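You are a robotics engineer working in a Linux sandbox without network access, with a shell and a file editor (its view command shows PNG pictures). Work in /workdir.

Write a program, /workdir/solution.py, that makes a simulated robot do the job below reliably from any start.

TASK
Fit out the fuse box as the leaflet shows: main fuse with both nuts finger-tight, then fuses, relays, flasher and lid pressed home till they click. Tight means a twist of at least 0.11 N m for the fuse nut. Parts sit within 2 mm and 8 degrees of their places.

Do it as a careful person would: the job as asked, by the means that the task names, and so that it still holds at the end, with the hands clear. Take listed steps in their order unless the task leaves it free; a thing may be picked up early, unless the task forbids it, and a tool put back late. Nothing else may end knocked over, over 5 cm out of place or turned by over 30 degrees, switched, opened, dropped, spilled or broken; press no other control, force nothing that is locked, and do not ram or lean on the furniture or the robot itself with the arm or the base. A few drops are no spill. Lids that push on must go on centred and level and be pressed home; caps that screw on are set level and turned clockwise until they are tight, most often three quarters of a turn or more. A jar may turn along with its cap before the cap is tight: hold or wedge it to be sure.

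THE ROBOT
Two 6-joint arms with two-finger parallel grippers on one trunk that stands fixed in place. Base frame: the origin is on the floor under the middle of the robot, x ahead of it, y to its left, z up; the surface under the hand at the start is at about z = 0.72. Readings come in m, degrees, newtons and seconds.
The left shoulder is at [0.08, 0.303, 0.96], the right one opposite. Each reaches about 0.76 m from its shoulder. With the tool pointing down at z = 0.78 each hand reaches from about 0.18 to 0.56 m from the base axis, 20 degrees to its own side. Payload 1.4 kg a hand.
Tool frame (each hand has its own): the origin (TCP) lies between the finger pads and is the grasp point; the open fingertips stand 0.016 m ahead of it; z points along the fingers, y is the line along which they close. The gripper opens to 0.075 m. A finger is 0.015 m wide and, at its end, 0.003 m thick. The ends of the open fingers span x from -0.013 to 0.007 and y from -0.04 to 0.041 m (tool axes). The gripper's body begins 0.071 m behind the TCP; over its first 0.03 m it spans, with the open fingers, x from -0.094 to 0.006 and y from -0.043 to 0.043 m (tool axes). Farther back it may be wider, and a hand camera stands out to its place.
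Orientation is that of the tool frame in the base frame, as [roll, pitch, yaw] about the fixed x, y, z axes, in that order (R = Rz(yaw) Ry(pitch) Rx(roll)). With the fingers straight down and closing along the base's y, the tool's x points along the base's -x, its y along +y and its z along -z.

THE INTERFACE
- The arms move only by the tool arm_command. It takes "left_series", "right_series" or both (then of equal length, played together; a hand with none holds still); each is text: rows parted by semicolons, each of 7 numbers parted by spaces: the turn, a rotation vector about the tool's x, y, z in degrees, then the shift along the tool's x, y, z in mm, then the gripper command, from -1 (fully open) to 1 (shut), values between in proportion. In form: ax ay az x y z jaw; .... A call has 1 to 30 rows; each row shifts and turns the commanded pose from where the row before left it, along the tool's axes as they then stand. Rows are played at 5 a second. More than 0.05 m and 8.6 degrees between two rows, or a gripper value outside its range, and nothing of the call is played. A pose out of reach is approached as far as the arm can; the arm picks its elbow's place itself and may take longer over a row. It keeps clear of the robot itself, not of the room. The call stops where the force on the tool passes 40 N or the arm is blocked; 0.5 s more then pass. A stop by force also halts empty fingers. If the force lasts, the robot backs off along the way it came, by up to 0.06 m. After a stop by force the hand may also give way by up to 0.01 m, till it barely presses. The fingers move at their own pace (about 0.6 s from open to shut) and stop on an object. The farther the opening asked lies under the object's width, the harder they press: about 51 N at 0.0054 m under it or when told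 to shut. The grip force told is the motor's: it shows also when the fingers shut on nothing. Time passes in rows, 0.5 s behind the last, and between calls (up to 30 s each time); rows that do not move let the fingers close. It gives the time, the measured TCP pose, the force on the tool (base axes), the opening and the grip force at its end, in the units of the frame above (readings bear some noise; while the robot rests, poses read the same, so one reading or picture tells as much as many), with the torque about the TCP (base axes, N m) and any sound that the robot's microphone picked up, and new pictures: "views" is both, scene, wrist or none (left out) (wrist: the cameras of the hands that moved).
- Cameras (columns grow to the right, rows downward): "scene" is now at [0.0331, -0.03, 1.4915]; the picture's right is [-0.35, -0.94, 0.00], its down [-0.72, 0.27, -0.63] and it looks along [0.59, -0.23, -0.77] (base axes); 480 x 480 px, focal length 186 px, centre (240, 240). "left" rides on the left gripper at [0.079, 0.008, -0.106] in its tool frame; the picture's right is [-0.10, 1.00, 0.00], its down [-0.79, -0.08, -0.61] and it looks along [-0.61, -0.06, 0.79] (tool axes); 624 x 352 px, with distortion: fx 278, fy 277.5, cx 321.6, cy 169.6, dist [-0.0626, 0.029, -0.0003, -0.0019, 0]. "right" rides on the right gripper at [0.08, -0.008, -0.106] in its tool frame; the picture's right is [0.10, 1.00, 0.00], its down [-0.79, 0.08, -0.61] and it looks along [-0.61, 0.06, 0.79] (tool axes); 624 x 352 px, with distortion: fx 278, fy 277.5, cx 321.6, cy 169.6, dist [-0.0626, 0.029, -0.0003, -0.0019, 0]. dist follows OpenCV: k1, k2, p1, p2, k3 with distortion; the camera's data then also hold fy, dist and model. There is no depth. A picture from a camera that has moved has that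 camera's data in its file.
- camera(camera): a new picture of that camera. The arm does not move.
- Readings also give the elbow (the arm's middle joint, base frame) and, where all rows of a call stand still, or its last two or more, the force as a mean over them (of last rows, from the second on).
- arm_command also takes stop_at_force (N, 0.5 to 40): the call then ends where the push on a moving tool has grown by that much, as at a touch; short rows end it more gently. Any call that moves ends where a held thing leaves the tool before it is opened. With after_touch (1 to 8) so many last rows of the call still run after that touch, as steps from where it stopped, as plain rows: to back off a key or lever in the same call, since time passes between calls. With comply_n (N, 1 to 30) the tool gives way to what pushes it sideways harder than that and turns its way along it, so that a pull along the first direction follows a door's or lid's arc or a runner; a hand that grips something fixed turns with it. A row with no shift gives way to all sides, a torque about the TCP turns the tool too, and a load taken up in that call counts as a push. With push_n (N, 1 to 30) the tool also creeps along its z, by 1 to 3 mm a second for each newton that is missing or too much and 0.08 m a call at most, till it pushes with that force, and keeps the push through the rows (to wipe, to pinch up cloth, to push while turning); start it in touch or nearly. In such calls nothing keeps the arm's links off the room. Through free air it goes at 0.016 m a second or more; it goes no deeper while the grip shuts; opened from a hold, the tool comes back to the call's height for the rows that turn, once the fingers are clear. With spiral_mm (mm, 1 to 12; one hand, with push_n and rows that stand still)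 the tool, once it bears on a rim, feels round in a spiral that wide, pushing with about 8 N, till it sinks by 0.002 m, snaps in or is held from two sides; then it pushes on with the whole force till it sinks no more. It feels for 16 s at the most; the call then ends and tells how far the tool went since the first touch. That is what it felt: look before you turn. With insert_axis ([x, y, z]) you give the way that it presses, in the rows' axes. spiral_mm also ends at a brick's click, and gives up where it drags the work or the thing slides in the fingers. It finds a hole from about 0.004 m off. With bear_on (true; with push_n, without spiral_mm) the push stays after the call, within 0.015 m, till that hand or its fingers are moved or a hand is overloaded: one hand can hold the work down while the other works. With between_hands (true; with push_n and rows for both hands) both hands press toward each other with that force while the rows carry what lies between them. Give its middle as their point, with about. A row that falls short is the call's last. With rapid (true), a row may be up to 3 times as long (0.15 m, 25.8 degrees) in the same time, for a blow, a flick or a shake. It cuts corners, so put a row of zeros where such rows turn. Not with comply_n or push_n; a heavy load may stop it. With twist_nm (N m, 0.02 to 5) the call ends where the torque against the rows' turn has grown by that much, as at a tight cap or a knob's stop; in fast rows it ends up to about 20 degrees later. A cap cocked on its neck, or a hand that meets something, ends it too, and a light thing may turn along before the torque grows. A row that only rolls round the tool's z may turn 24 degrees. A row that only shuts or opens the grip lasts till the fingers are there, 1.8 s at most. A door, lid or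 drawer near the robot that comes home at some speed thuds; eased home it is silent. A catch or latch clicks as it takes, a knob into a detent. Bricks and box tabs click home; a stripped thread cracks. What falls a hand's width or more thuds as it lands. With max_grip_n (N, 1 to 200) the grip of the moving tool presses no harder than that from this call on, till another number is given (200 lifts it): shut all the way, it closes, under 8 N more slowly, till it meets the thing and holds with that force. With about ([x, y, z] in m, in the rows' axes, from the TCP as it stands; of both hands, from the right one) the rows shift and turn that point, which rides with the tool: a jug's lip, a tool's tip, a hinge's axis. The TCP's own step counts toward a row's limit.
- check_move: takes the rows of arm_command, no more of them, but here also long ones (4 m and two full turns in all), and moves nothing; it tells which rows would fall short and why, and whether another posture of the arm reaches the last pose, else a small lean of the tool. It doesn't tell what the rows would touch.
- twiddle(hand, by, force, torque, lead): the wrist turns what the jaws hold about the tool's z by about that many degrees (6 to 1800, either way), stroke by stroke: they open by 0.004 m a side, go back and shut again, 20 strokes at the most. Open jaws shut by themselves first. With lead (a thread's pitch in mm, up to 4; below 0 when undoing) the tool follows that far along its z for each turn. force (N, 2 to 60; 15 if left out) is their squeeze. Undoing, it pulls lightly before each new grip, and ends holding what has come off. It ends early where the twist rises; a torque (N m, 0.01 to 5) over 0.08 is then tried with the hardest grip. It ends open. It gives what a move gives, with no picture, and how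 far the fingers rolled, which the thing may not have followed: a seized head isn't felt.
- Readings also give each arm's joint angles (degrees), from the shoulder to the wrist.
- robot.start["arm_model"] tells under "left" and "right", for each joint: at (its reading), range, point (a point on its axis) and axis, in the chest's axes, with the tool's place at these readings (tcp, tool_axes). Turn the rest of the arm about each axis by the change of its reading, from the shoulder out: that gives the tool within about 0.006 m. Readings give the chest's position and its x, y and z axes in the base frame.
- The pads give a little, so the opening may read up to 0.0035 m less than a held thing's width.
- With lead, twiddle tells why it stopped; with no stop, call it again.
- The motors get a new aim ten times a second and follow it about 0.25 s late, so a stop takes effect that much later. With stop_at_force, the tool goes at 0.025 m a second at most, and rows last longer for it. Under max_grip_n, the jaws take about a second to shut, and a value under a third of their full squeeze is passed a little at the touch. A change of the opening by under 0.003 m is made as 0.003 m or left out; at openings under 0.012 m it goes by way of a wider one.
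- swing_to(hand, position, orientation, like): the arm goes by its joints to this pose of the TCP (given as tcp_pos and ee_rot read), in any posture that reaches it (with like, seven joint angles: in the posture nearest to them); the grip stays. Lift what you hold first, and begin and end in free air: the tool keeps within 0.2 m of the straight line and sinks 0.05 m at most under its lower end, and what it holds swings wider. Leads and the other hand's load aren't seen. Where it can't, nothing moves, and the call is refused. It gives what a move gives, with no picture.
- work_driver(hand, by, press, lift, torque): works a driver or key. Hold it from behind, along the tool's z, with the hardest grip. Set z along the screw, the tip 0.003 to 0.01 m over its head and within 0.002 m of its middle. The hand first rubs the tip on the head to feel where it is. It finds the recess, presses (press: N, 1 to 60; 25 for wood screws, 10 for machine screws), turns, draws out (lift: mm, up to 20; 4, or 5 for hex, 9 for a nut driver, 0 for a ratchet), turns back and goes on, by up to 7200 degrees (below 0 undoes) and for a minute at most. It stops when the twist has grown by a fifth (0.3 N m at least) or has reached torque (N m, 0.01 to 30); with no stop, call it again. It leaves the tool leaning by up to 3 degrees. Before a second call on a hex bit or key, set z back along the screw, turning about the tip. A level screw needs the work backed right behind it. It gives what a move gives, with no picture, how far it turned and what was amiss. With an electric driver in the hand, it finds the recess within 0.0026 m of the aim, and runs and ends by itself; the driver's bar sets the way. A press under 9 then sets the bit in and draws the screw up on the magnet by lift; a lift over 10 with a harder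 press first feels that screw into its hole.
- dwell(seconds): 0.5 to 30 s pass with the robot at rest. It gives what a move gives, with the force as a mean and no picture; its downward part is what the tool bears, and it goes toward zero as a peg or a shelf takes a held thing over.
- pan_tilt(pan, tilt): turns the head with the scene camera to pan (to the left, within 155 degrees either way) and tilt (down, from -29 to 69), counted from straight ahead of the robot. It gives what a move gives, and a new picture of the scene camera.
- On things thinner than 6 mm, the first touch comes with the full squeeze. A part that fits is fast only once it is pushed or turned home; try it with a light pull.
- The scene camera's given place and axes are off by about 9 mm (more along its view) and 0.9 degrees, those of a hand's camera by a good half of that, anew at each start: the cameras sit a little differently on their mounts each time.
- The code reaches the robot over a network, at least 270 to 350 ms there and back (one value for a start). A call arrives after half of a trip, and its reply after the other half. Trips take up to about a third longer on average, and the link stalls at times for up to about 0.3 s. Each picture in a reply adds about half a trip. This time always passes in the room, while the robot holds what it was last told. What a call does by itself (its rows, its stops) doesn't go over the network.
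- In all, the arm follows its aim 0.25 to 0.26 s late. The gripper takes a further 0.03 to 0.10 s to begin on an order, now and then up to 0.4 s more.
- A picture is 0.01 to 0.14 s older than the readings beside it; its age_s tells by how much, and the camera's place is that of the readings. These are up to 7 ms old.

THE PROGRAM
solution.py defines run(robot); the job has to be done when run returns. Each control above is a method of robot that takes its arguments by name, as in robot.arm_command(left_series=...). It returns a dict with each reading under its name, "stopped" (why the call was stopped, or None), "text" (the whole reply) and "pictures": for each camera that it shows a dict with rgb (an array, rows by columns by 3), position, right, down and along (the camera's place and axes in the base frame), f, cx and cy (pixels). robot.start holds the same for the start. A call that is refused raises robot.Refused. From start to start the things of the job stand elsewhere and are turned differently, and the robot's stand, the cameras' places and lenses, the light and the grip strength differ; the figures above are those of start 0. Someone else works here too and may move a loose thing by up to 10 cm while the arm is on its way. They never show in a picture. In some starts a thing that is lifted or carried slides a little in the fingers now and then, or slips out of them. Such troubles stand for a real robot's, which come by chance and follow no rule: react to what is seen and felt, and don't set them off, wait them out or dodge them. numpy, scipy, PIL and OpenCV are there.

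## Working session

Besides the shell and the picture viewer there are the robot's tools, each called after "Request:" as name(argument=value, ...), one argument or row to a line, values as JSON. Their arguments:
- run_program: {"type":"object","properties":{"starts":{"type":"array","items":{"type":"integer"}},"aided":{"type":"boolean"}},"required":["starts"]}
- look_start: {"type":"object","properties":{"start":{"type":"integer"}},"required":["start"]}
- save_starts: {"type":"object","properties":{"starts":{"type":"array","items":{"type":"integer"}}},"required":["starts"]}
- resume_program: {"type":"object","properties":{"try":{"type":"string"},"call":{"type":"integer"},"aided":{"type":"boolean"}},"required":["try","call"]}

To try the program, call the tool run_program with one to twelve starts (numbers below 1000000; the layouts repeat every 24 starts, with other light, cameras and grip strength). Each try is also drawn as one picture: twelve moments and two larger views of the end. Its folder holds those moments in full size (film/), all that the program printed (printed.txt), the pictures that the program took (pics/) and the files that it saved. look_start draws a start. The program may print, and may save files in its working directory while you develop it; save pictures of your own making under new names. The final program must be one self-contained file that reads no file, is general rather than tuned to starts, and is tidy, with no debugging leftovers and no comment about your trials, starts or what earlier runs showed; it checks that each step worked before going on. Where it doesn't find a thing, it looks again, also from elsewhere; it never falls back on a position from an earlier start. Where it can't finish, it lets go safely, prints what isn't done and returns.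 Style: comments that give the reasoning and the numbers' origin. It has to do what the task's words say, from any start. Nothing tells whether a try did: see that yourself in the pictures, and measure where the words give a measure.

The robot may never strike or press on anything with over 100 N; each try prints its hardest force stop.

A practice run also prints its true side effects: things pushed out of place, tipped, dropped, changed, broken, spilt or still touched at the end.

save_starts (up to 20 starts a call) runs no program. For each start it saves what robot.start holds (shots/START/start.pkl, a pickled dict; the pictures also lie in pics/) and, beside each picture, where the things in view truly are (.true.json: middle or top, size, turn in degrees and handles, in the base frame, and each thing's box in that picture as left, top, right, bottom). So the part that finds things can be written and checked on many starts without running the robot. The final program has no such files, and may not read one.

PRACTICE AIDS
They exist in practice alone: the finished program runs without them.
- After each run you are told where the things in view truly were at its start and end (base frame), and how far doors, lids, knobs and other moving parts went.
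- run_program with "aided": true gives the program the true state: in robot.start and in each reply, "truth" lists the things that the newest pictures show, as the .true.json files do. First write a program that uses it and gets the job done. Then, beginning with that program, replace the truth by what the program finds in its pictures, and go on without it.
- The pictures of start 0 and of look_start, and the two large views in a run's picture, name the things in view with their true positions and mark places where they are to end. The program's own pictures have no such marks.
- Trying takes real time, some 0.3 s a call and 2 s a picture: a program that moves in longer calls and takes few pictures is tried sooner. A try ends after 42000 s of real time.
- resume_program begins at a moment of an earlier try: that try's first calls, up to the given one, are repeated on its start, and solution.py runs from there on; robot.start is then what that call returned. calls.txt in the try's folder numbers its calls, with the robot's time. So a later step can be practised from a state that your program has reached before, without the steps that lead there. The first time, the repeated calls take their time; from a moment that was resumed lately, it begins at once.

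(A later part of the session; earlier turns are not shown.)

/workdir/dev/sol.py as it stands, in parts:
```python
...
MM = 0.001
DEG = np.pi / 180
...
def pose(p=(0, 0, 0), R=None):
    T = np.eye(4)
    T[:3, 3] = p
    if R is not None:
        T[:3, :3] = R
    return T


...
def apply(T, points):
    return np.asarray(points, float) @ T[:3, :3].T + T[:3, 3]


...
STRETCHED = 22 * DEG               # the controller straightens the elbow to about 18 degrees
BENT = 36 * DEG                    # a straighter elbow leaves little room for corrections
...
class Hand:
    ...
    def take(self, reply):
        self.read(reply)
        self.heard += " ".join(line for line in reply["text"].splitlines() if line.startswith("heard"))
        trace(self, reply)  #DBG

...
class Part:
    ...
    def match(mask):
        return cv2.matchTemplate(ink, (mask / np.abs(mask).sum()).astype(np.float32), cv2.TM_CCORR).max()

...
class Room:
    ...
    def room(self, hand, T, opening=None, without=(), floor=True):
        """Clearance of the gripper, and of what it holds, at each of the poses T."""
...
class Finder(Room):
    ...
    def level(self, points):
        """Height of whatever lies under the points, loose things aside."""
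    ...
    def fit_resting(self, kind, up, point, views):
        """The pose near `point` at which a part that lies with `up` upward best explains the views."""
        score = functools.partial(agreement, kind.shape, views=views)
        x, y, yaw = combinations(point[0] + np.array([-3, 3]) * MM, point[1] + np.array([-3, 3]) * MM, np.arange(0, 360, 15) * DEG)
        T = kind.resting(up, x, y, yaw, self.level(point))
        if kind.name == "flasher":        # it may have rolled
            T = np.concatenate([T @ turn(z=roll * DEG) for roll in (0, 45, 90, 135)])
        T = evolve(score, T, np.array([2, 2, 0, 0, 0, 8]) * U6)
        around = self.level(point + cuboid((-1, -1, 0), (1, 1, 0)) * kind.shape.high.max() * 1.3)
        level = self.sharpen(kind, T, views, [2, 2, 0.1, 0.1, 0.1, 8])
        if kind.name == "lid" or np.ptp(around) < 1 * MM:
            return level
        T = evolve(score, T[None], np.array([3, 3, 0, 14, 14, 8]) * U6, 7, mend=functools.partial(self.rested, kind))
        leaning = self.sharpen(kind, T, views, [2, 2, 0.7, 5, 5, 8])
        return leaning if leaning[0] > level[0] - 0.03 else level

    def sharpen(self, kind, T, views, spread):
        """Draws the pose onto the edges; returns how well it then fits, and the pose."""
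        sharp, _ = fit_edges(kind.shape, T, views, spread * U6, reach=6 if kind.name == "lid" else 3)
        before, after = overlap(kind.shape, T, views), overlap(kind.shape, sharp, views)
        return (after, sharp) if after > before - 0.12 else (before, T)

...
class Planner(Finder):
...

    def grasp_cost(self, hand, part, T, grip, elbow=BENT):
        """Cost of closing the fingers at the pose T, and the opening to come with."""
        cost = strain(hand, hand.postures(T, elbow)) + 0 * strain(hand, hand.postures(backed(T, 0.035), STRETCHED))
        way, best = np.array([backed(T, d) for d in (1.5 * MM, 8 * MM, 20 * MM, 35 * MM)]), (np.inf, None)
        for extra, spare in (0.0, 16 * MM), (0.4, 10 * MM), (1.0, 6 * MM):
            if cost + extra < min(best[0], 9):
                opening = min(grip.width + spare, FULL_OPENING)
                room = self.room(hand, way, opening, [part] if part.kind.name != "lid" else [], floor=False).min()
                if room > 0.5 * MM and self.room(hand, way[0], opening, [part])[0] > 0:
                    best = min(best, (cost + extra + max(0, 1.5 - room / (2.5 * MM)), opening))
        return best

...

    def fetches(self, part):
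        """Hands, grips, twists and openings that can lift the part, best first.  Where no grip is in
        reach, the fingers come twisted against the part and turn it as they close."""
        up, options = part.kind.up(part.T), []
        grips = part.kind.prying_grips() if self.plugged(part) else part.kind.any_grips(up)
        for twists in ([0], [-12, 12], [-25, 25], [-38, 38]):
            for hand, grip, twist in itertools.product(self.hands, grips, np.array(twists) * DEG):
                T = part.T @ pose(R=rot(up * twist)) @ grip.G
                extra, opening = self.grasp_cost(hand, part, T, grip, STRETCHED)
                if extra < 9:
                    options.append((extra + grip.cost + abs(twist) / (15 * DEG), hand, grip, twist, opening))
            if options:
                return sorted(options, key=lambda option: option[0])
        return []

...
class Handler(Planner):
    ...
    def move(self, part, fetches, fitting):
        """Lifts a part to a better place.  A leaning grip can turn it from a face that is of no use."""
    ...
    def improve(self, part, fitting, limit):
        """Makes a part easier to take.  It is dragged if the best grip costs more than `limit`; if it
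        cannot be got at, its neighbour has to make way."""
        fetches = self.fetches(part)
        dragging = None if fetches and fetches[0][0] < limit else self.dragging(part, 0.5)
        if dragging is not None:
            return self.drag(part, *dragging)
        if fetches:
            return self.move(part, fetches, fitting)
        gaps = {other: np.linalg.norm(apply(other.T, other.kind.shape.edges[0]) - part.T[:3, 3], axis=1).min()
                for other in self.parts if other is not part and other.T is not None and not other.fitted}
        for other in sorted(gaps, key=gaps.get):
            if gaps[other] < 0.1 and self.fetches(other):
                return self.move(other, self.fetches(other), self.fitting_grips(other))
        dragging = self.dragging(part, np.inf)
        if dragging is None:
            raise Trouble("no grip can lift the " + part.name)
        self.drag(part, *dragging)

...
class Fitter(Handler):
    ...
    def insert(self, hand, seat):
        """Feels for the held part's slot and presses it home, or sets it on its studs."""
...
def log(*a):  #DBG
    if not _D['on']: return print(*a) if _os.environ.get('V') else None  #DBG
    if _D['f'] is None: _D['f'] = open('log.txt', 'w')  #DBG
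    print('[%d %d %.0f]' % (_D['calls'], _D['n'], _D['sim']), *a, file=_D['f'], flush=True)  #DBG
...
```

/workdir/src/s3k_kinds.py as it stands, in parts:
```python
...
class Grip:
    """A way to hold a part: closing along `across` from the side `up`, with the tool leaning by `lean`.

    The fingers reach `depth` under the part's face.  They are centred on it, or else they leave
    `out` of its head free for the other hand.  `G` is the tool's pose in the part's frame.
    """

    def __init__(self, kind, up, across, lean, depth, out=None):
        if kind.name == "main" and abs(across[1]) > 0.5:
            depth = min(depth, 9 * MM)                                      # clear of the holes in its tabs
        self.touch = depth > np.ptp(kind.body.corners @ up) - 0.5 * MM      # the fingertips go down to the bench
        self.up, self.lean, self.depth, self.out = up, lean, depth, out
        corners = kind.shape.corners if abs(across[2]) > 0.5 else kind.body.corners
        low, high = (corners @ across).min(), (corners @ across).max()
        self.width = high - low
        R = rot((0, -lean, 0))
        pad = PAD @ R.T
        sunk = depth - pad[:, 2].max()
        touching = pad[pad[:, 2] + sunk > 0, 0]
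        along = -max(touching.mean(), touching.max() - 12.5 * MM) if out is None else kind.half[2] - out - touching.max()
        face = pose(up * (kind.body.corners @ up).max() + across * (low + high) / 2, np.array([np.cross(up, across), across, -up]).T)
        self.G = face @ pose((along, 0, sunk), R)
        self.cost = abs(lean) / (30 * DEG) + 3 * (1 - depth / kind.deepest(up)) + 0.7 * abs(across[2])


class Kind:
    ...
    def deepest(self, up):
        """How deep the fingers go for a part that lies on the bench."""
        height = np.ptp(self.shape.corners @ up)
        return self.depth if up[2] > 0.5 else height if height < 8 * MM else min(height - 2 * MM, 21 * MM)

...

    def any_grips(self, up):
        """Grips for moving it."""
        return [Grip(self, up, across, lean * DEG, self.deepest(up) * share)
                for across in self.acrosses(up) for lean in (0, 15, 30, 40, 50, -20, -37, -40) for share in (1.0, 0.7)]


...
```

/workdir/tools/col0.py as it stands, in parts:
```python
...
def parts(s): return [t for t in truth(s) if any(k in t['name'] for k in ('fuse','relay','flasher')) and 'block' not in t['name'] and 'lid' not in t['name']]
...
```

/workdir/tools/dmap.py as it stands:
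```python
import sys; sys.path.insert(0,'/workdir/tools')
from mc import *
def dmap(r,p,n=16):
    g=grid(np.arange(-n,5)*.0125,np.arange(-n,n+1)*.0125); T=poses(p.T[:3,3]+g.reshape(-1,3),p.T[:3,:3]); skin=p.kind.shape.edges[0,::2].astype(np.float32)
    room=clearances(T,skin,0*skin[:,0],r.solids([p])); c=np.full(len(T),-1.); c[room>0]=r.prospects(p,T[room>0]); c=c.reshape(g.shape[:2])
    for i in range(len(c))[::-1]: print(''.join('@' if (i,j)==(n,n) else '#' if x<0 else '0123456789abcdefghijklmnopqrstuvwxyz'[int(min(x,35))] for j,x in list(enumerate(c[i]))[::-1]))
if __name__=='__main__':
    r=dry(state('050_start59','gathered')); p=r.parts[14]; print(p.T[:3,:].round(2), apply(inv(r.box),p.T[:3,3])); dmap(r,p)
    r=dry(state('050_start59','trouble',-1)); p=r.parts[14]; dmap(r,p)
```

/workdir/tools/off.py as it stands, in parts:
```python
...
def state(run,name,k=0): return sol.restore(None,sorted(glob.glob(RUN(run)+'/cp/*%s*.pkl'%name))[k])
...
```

```bash
cd /workdir && tools/ed <<'E'
sub('src/s3k_kinds.py','''    The fingers reach `depth` under the part's face.  They are centred on it, or else they leave
    `out` of its head free for the other hand.  `G` is the tool's pose in the part's frame.''','''    The fingers reach `depth` under the part's face.  They are `aside` from its middle, or else they
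    leave `out` of its head free for the other hand.  `G` is the tool's pose in the part's frame.''',
'lean, depth, out=None):','lean, depth, out=None, aside=0.0):','pose((along, 0, sunk), R)','pose((along + aside, 0, sunk), R)',
'''    def any_grips(self, up):
        """Grips for moving it."""
        return [Grip(self, up, across, lean * DEG, self.deepest(up) * share)
''','''    def any_grips(self, up, asides=(0,)):
        """Grips for moving it."""
        return [Grip(self, up, across, lean * DEG, self.deepest(up) * share, aside=aside * MM) for aside in asides
''')
sub('s7','''    def grasp_cost(self, hand, part, T, grip, elbow=BENT):
        """Cost of closing the fingers at the pose T, and the opening to come with."""''','''    def grasp_cost(self, hand, part, T, grip, elbow=BENT, graze=0.0):
        """Cost of closing the fingers at the pose T, and the opening to come with.  They may `graze` things by so much."""''',
'''                if room > 0.5 * MM and self.room(hand, way[0], opening, [part])[0] > 0:
                    best = min(best, (cost + extra + max(0, 1.5 - room / (2.5 * MM)), opening))''','''                if room > 0.5 * MM - graze and self.room(hand, way[0], opening, [part])[0] > -graze:
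                    best = min(best, (cost + extra + max(0, 1.5 - room / (2.5 * MM), 1.5 - room / (0.6 * MM)), opening))''',
'''    def fetches(self, part):''','''    def fetches(self, part, graze=0.0):''',
'else part.kind.any_grips(up)\n','else part.kind.any_grips(up, (0, -3, 3) if graze else (0,))\n',
'grip, STRETCHED)\n','grip, STRETCHED, graze)\n')
sub('s8','''        """Makes a part easier to take.  It is dragged if the best grip costs more than `limit`; if it
        cannot be got at, its neighbour has to make way."""''','''        """Makes a part easier to take.  It is dragged if the best grip costs more than `limit`; if it
        cannot be got at, its neighbour has to make way, or the fingers squeeze in beside a fixture."""''',
'''        dragging = self.dragging(part, np.inf)
''','''        fetches = self.fetches(part, 3 * MM)
        if fetches:
            return self.move(part, fetches, fitting)
        dragging = self.dragging(part, np.inf)
''')
sub('s6','''        leaning = self.sharpen(kind, T, views, [2, 2, 0.7, 5, 5, 8])
        return leaning if leaning[0] > level[0] - 0.03 else level
''','''        score, T = self.sharpen(kind, T, views, [2, 2, 0.7, 5, 5, 8])
        T[2, 3] += max(0, self.bench - apply(T, kind.body.corners)[:, 2].min())
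        return (score, T) if score > level[0] - 0.03 else level
''')
E
cat > /tmp/i.py <<'E'
import sys; sys.path.insert(0,'tools')
from dmap import *
for run,ids,L in ('055_start58',(10,13),[('found',0)]+[('trouble',k) for k in (0,1,6,7,9)]),('055_start71',(16,),[('found',0)]+[('trouble',k) for k in (-6,-4,-3)]):
  for name,k in L:
    r=dry(state(run,name,k))
    for i in ids:
        p=r.parts[i]; t=time.time(); f=r.fetches(p,3*MM)
        print(name,k,i,len(r.fetches(p)),len(f),['%.1f %s %.0f %.1f %.0f'%(o[0],o[2].G[:3,1].round(),o[2].lean/DEG,o[2].depth/MM,o[4]/MM) for o in f[:2]],'%.0fs'%(time.time()-t),flush=True)
E
python3 /tmp/i.py
```

```text
found 0 10 0 18 ['1.8 [-1.  0.  0.] 0 5.1 35', '2.1 [-1.  0.  0.] 0 3.6 35'] 8s
found 0 13 0 38 ['2.0 [0. 0. 1.] 15 5.1 29', '2.2 [0. 0. 1.] 15 5.1 25'] 6s
trouble 0 10 0 20 ['4.7 [-1.  0.  0.] 0 5.1 35', '4.7 [-1.  0.  0.] 0 5.1 35'] 7s
trouble 0 13 0 38 ['1.2 [0. 0. 1.] 15 5.1 35', '1.9 [0. 0. 1.] 15 5.1 35'] 5s
trouble 1 10 0 11 ['4.8 [1. 0. 0.] 0 5.1 35', '5.6 [1. 0. 0.] -20 5.1 35'] 6s
trouble 1 13 0 38 ['1.2 [0. 0. 1.] 15 5.1 35', '1.2 [0. 0. 1.] 15 5.1 35'] 6s
trouble 6 10 0 6 ['5.7 [-1.  0.  0.] -20 3.6 35', '5.8 [-1.  0.  0.] -20 5.1 35'] 8s
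trouble 6 13 0 30 ['1.3 [0. 0. 1.] 15 5.1 35', '1.4 [0. 0. 1.] 15 5.1 35'] 7s
trouble 7 10 0 8 ['3.8 [-1.  0.  0.] 0 3.6 35', '5.5 [-1.  0.  0.] 0 5.1 35'] 8s
trouble 7 13 0 30 ['1.2 [0. 0. 1.] 15 5.1 35', '1.4 [0. 0. 1.] 15 5.1 35'] 7s
trouble 9 10 0 4 ['5.9 [-1.  0.  0.] -20 5.1 35', '7.1 [1. 0. 0.] 40 3.6 35'] 7s
trouble 9 13 0 30 ['1.2 [0. 0. 1.] 15 5.1 35', '1.4 [0. 0. 1.] 15 5.1 35'] 7s
found 0 16 4 29 ['2.5 [1. 0. 0.] 30 5.1 35', '2.6 [1. 0. 0.] 40 5.1 35'] 3s
trouble -6 16 0 0 [] 24s
trouble -4 16 0 0 [] 23s
trouble -3 16 0 4 ['7.7 [ 0.  0. -1.] 30 12.0 35', '8.2 [ 0.  0. -1.] 15 12.0 35'] 14s
```

```bash
cd /workdir && tools/ed <<'E'
sub('src/s3k_kinds.py','+ 0.7 * abs(across[2])\n','+ 0.7 * abs(across[2]) + abs(aside) / (6 * MM)\n')
sub('s7','(0, -3, 3) if graze','(0, -3, 3, -6, 6) if graze')
E
python3 - <<'E'
import re
for run,a,b in ('055_start71',1040,2420),('055_start60',450,1750):
    out=[]
    for l in open('runs/%s/log.txt'%run):
        m=re.match(r'\[(\d+) (\d+) (\d+)\] (.*)',l)
        if not m or not a<int(m[1])<b: continue
        t=m[4].split()
        if t[0]=='stroke': out.append('\n%s:%s/%s'%(m[1],t[1],t[2]) if len([o for o in out if '/' in o])%4==0 else ' | %s/%s'%(t[1],t[2]))
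        elif t[0]=='turn': out.append(' %.1f,%.1f,%s'%(float(t[2])*1000,float(t[3]),m[4].split(']')[-1].split()[0][:5].replace('0.','.')))
        elif t[0] in('OFF','TROUBLE','RESULT'): out.append(' '+t[0])
    print(run,''.join(out)[:5200])
E
```

```text
055_start71 
1041:360/180 12.2,0.4,.02 12.2,0.5,.03 12.2,0.5,.03 | 540/180 12.2,0.5,.04 12.2,0.4,.05 12.2,0.4,.04 | 720/180 12.2,0.6,.02 12.2,0.4,.06 12.2,0.5,.02 | 900/180 12.2,0.4,.0 12.2,0.4,.02 12.0,0.9,.04
1093:1080/180 12.2,0.3,.05 12.2,0.2,.0 12.2,0.4,.06 | 1260/175 12.2,0.3,.04 12.2,0.2,.04 12.2,0.1,.04 | 1440/175 12.2,0.3,-.01 12.2,0.3,.02 12.2,0.5,.05 | 1620/170 12.2,0.4,.06 12.0,0.5,.05 12.0,0.4,.03
1150:1800/170 12.0,0.2,.05 12.0,0.6,.03 12.0,0.4,.03 | 1980/170 12.2,0.5,.06 12.0,0.7,.07 12.0,0.5,.07 12.0,0.5,.01 12.0,0.5,.02 12.0,0.5,.03 12.0,0.4,.0 12.0,0.2,.04 12.0,0.3,.04 12.0,0.4,-.02 12.0,0.5,.02 12.0,0.8,.08 12.0,0.8,.07 12.0,0.6,.05 12.2,0.7,.04 12.2,1.2,.1 12.4,1.6,.24 | 2160/45 OFF | 2160/45 13.8,0.6,.07 OFF
1223:2160/45 7.3,1.2,.1 OFF | 2160/45 OFF | 2160/45 OFF | 2160/45 13.8,0.3,.02 OFF
1286:2160/45 OFF | 2160/45 OFF | 2160/45 7.3,1.5,.19 OFF | 2160/45 OFF
1335:2160/45 OFF | 2160/45 13.8,0.1,.03 OFF | 2160/45 OFF | 2160/45 13.8,0.2,.04 OFF
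1395:2160/45 OFF | 2160/45 13.8,0.3,-.02 OFF | 2160/45 OFF | 2160/45 13.8,0.4,.01 OFF
1445:2160/45 11.8,0.4,.08 12.2,1.8,.23 | 2160/45 OFF | 2160/45 OFF | 2160/45 7.3,1.2,.05 OFF
1492:2160/45 OFF | 2160/45 OFF | 2160/45 OFF | 2160/45 OFF
1550:2160/45 13.8,0.8,.1 OFF | 2160/45 OFF | 2160/45 13.8,0.8,.06 OFF | 2160/45 OFF
1603:2160/45 OFF | 2160/45 OFF | 2160/45 OFF | 2160/45 12.0,-0.1,.01 12.3,1.0,.2 7.3,1.3,.08 OFF
1663:2160/45 OFF | 2160/45 OFF | 2160/45 OFF | 2160/45 OFF
1712:2160/45 OFF | 2160/45 12.2,-0.1,-.05 12.3,1.2,.2 7.3,1.4,.08 OFF | 2160/45 OFF | 2160/45 OFF
1762:2160/45 OFF | 2160/45 OFF | 2160/45 13.8,0.8,.09 13.7,-0.2,-.07 OFF | 2160/45 OFF
1822:2160/45 OFF | 2160/45 7.3,1.4,.09 OFF TROUBLE | 2160/45 OFF | 2160/45 OFF
1879:2160/45 12.2,-0.1,-.08 12.3,1.6,.21 | 2160/45 OFF | 2160/45 13.8,0.9,.06 OFF | 2160/45 OFF
1935:2160/45 OFF | 2160/45 OFF | 2160/45 OFF | 2160/45 OFF
1989:2160/45 OFF | 2160/45 OFF | 2160/45 13.8,1.2,.1 OFF | 2160/45 OFF
2045:2160/45 OFF | 2160/45 OFF | 2160/45 OFF | 2160/45 OFF
2110:2160/45 OFF | 2160/45 OFF | 2160/45 OFF | 2160/45 OFF
2164:2160/45 OFF | 2160/45 OFF | 2160/45 OFF | 2160/45 OFF
2214:2160/45 OFF | 2160/45 7.3,1.4,.08 OFF | 2160/45 OFF | 2160/45 OFF
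2268:2160/45 13.8,1.4,.1 OFF | 2160/45 OFF | 2160/45 13.8,1.4,.1 OFF | 2160/45 12.3,-0.5,-.11 12.3,1.7,.13 RESULT
055_start60  RESULT
536:0/105 12.0,0.1,-.01 12.2,0.4,.03 | 120/105 12.0,0.2,.03 12.0,0.6,.01 | 240/105 12.0,0.3,.03 12.0,0.1,.03 | 360/105 11.8,0.4,.02 11.8,0.6,-.02
611:480/55 12.2,-0.0,.0 | 540/55 12.2,0.2,.01 | 600/55 12.2,-0.0,.01 | 660/55 12.2,0.2,.01
664:720/55 12.0,0.3,.05 | 780/55 12.2,0.2,.01 | 840/55 12.0,0.0,.0 | 900/45 12.2,0.2,.01
728:960/45 12.0,0.1,-.03 | 1020/45 12.2,0.3,-.03 | 1080/45 12.0,0.2,.02 | 1140/45 12.0,0.3,-.01
791:1200/45 12.0,0.2,-.01 | 1260/45 12.2,0.4,.02 | 1320/45 13.8,-0.1,.01 | 1380/45 13.9,0.6,-.01
862:1440/45 12.0,0.5,.0 | 1500/45 12.0,0.2,.03 | 1560/45 12.0,0.2,-.02 | 1620/45 12.0,0.4,.0
927:1680/45 13.8,0.2,.01 | 1740/45 13.8,0.2,.0 | 1800/45 11.8,0.2,.01 | 1860/45 12.0,0.3,.0
992:1920/45 11.8,0.5,.04 11.8,0.6,-.03 11.8,0.6,-.01 11.8,0.5,.03 11.8,0.4,.02 | 1980/45 12.0,0.3,.0 12.0,0.3,-.01 12.0,0.4,.06 12.0,0.2,.03 12.0,0.2,-.03 | 2040/45 12.0,0.4,.01 12.0,0.3,.03 12.0,0.3,.02 12.0,0.4,.01 12.0,0.4,.04 | 2100/45 12.0,0.4,.06 12.0,0.4,.02 12.0,0.5,.02 12.0,0.3,.07 12.0,0.3,-.01
1071:2160/45 11.8,0.4,.0 11.8,0.4,.02 11.8,0.3,.02 11.8,0.4,.03 11.8,0.3,.02 | 2220/45 11.8,0.5,.02 11.8,0.5,.02 11.8,0.4,.05 11.8,0.5,.03 11.8,0.3,.02 | 2280/45 12.2,1.3,.14 12.6,1.3,.26 OFF | 2280/45 12.0,0.8,.11 12.7,1.1,.26
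1154:2280/45 12.2,0.8,.08 12.7,1.2,.21 13.3,1.0,.19 RESULT | 0/115 12.0,0.3,-.03 12.0,0.2,.04 | 120/115 12.2,0.3,-.01 12.2,0.6,.04 | 240/115 12.2,0.2,-.02 12.2,0.6,.05
1289:360/115 12.0,0.2,-.01 12.2,0.4,.01 | 480/110 12.2,0.2,.01 12.2,0.5,.04 | 600/120 12.0,0.2,.01 12.2,0.2,.0 | 720/120 12.0,0.1,.02 12.0,0.3,-.02
1358:840/120 12.0,0.2,.0 12.0,0.7,.04 | 960/120 12.2,-0.0,-.01 12.2,0.4,.03 | 1080/120 12.0,0.2,.01 12.0,0.5,.04 | 1200/120 11.8,0.1,-.01 11.8,0.1,-.01
1423:1320/120 12.0,0.2,.04 11.8,0.5,.02 | 1440/120 11.8,0.1,.02 11.8,0.2,.0 | 1560/120 12.0,0.1,.0 11.8,0.3,.0 | 1680/50 11.8,0.1,.03
1493:1740/45 12.0,0.4,.05 | 1800/45 12.0,0.3,.0 | 1860/45 12.0,0.5,.02 | 1920/50 12.0,0.2,.01 12.0,0.3,.02 12.0,0.2,-.01 12.0,0.0,-.02 12.0,0.1,.03
1569:1980/50 12.0,0.2,.06 12.0,0.2,.03 12.0,0.1,.01 12.0,0.0,.03 12.0,0.0,.02 | 2040/50 12.0,0.3,.06 12.0,0.1,.05 12.0,0.2,.05 12.0,-0.0,.0 11.8,0.1,.05 | 2100/45 12.0,0.1,.05 12.0,0.0,.03 12.0,-0.1,.02 12.0,0.2,.05 12.0,-0.0,.0 | 2160/45 13.5,0.4,.03 13.5,0.8,.1 13.7,1.2,.14 13.8,0.6,.04 13.7,-0.0,.0
1634:2220/45 12.2,1.0,.14 12.4,1.2,.24 OFF | 2220/45 13.0,-0.2,-.09 12.2,0.4,.01 12.3,1.8,.25 | 2220/45 11.8,0.5,.09 11.8,1.2,.14 OFF | 2220/45 13.0,-0.3,-.05 11.8,-0.1,-.04 12.0,1.9,.24 RESULT
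```

```bash
cd /workdir && sed -n '/def turn_nut/,/def cover/p' src/s9_fit.py
```

```text
    def turn_nut(self, hand, path, step):
        """Grips the nut at the first pose and turns it to the last, `step` poses at a time.  Returns the
        poses passed, and whether it held still (None if the fingers slipped off).  The wrist lags by a degree
        for 0.17 N m, and by up to 0.9 degrees from its own friction."""
        hand.settle(shift(z=0.6 * NUT_LIFT) @ path[0], within=1.5 * MM)
        hand.settle(lambda view: self.box_in(view) @ inv(self.box) @ path[0], within=0.9 * MM)
        hand.jaw = 1.0
        hand.play([hand.command] * 4, max_grip_n=NUT_GRIP)
        least, clockwise = hand.opening, np.sign(hand.solve(path[-1])[5] - hand.q[5])
        for k in range(1, len(path), step):
            postures = [hand.solve(T) for T in path[k:k + step]]
            try:
                if not 10.5 * MM < hand.opening < 15.5 * MM:
                    raise Trouble("the fingers are off the nut")
                hand.follow(postures, learn=False, push=2.0)
            except Trouble:
                log('  OFF the nut', k * 5, hand.opening, hand.stop)  #DBG
                return path[:k], None
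            least, lag = min(least, hand.opening), (postures[-1][5] - hand.q[5]) * clockwise
            log('  turn', k * 5, '%.4f' % hand.opening, '%.2f' % (lag / DEG), hand.force, hand.moment[2], hand.heard)  #DBG
            if lag > (0.7 if hand.opening > least + 0.6 * MM else 1.6) * DEG:
                return path[:k + step], True
        return path, False

    def screw(self, part):
        """Runs a nut down its stud, stroke by stroke, until it has twice in a row withstood the fingers."""
        hand, held, slipped = self.fitting_grips(part)[0][1], 0, None
        hand.box = self.box
        hand.set_opening(NUT_OPENING)
        for _ in range(STROKES):
            height = max(0.0, THREAD - PITCH * part.turned / (2 * np.pi))
            part.T, low = self.box @ shift(z=height) @ part.seat, height < 1 * MM
            path = self.stroke(hand, part, height, slipped)
            if held == 2 or path is None or part.turned > 11 * 2 * np.pi:
                break
            log('stroke %.0f' % (part.turned / DEG), len(path) * 5 - 5, hand.solve(path[0]) / DEG, hand.solve(path[-1]) / DEG)  #DBG
            self.travel(hand, hand.solve(shift(z=NUT_LIFT) @ path[0]))
            path, stuck = self.turn_nut(hand, path, 2 if low else 12)
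            sixths = 0 if stuck and low else round((len(path) - 1) / 12)
            held, slipped = 0 if sixths else held + bool(stuck), path[0] if stuck is None else None
            part.turned += sixths * 60 * DEG
            hand.set_opening(NUT_OPENING)
            if slipped is None:
                hand.follow([hand.solve(shift(z=NUT_LIFT) @ T) for T in [path[-1], *path[:0:-3], path[0]]])
            else:        # both fingers may be on one side of the stud
                self.withdraw(hand, 0.025)
        hand.play([hand.command], max_grip_n=200)
        self.withdraw(hand, 0.02)
        if held < 2:
            raise Trouble("the %s does not tighten" % part.name)

    def recover(self):
        """After a mishap: hands clear, and what they hold back on the bench."""
        for hand in self.hands:
            hand.play([hand.q.copy()], max_grip_n=200)
            if hand.load is not None:
                hand.load.T = hand.tool() @ hand.grip
            if not hand.holding():
                if hand.load is not None:
                    hand.load.T[2, 3], hand.load = self.bench, None
                hand.set_opening(hand.opening + RELEASE * (hand.jaw == 1))
        for hand in sorted(self.hands, key=lambda hand: hand.load is not None):
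            if self.room(hand, hand.tool())[0] < 0.015:
                self.withdraw(hand)
            elif np.linalg.norm((hand.tool() - self.other(hand).tool())[:3, 3]) < 0.06:
                self.back_away(hand)
        for hand in self.hands:
            if hand.load is not None:
                self.put_down(hand, self.fitting_grips(hand.load))

    def persist(self, step, part, tries):
        """Takes a step with a part; after a mishap it looks for the part and tries anew."""
        for attempt in range(tries):
            try:
                if attempt or any(hand.load for hand in self.hands):
                    self.recover()
                if not part.fitted and (attempt or part.T is None):
                    self.search_again(part)
                return step(part)
            except (*MISHAPS, self.robot.Refused) as trouble:
                say(trouble)
                checkpoint(self, 'trouble')  #DBG
                if isinstance(trouble, Lost):
                    break
        self.clear_hands()

    def clear_hands(self):
        for _ in range(3):
            try:
                self.recover()
                for hand in sorted(self.hands, key=lambda hand: -abs(hand.tool()[1, 3])):
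                    self.park(hand)
                return
            except (*MISHAPS, self.robot.Refused) as trouble:
                say(trouble)

    def gather(self, part):
        """Moves a part nearer now if the ones that are fitted before it would stand in the way."""
        for limit in (AWKWARD, AWKWARD, np.inf):
            later = copy.copy(self)
            later.parts = [copy.copy(other) for other in self.parts[:self.parts.index(part)]] + self.parts[self.parts.index(part):]
            for other in later.parts[:self.parts.index(part)]:
                other.T = self.box @ other.seat
            if apply(inv(self.box), part.T[:3, 3])[0] < 0 or any(option[0] < AWKWARD for option in later.fetches(part)):
                return
            self.improve(part, self.fitting_grips(part), limit)

    def fit(self, part):
        if not part.fitted:
            self.place(self.bring(part))
        if part.kind.name == "nut":
            self.screw(part)
        part.done = True
        log('RESULT', part.name); checkpoint(self, 'done ' + part.name)  #DBG

    def prepare(self):
        for hand in self.hands:
            self.park(hand)
        self.find_box()
        for hand in self.nearest_first(self.box[:3, 3]):
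            self.study_box(hand, (38, 135), 10)
            self.study_box(hand, (23, 30), 4)        # some errors show only when the arm is stretched
        self.block = self.box @ BLOCK_PLACE
        checkpoint(self, 'calibrated')  #DBG
        self.search(self.parts)
        checkpoint(self, 'found')  #DBG

    def fit_all(self):
        """Follows the leaflet.  Nuts go only onto the main fuse, and the lid only onto a finished box."""
        main, lid = self.parts[0], self.parts[-1]
        for part in self.parts[1:-1]:
            if part.T is not None and not part.fitted:
                self.persist(self.gather, part, 2)
        checkpoint(self, 'gathered')  #DBG
        for part in 2 * self.parts:
            before = self.parts[:-1] if part is lid else [main] * (part.kind.name == "nut")
            if not part.done and all(other.done for other in before):
                self.persist(self.fit, part, 5)


def run(robot):
    fitter = Fitter(robot)
    try:
        fitter.prepare()
        fitter.fit_all()
    except (*MISHAPS, robot.Refused) as trouble:
        say(trouble)
    if fitter.box is not None:
        fitter.clear_hands()
    missing = [part.name for part in fitter.parts if not part.done]
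    print("Not done: " + ", ".join(missing) if missing else "The fuse box is fitted out.")
```

```bash
cd /workdir && sed -n '/def stroke/,/^    def [a-z_]*(/p' src/s7_plan.py; grep -n "def " src/s9_fit.py
```

```text
    def stroke(self, hand, part, height, slipped=None):
        """The best clockwise stroke of a nut at `height` above its seat: tool poses 5 degrees apart.

        The main fuse's body stands 12 mm from the stud, so that a finger can pass it only above its top.
        The open fingers need room only where they come down and where they let go.  Each grip turns the
        nut to the nearest flat, so only whole sixths of a turn count.  In the end a deep grip counts most.
        A stroke from the pose `slipped` may have met a tight nut's corners, so this one begins between them.
        """
        turns = poses((0, 0, height), Rotation.from_rotvec(np.outer(np.arange(0, -600, -5) * DEG, Z)).as_matrix())
        first, last = np.triu_indices(len(turns), 9)
        sixths = np.minimum((last - first + 3) // 12, 4 if height > 0.3 * MM else 1)
        gain, best = sixths - 0.07 * np.abs(last - first - 12 * sixths), (0, None)
        for depth, lean in itertools.product((6.5, 5.3, 4.0), (0, 10, -10, 20, -20, 30, 40, 48)):
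            T = self.box @ part.seat @ turns @ Grip(part.kind, Z, Y, lean * DEG, depth * MM).G
            cost = strain(hand, hand.postures(T, STRETCHED + 6 * DEG)) + 0 * strain(hand, hand.postures(shift(z=NUT_LIFT) @ T, STRETCHED))
            fine, ends, worth = cost < 9, cost < 9, gain * depth * (1 - abs(lean) / 150)
            if fine.any() and worth.max() > best[0]:
                ends[fine], fine[fine] = [self.room(hand, T[fine], opening, [part]) > 0.3 * MM for opening in (NUT_OPENING, 13 * MM)]
                blocked = np.cumsum(~fine)
                value = worth / (1 + 0.7 * cost[first] + 0.2 * cost[last])
                if slipped is not None:
                    value *= 0.55 - 0.45 * np.cos(6 * np.arccos((T[first, :3, 1] @ slipped[:3, 1]).clip(-1, 1)))
                value[~(ends[first] & ends[last] & (blocked[first] == blocked[last]))] = 0
                k = value.argmax()
                if value[k] > best[0]:
                    best = value[k], T[first[k]:last[k] + 1]
        return best[1]
13:def say(trouble):
18:def next_probe(missed):
29:    def offset(self, hand, seat):
37:    def set_down(self, hand, seat, aim, margin):
53:    def gauge(self, hand, height):
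63:    def push_in(self, hand, seat, landed):
79:    def insert(self, hand, seat):
102:    def hook(self, hand, seat, corner):
121:    def cover(self, hand, seat):
142:    def hover(self, hand, seat):
148:    def place(self, hand):
162:    def turn_nut(self, hand, path, step):
186:    def screw(self, part):
213:    def recover(self):
232:    def persist(self, step, part, tries):
248:    def clear_hands(self):
258:    def gather(self, part):
269:    def fit(self, part):
277:    def prepare(self):
289:    def fit_all(self):
302:def run(robot):
```

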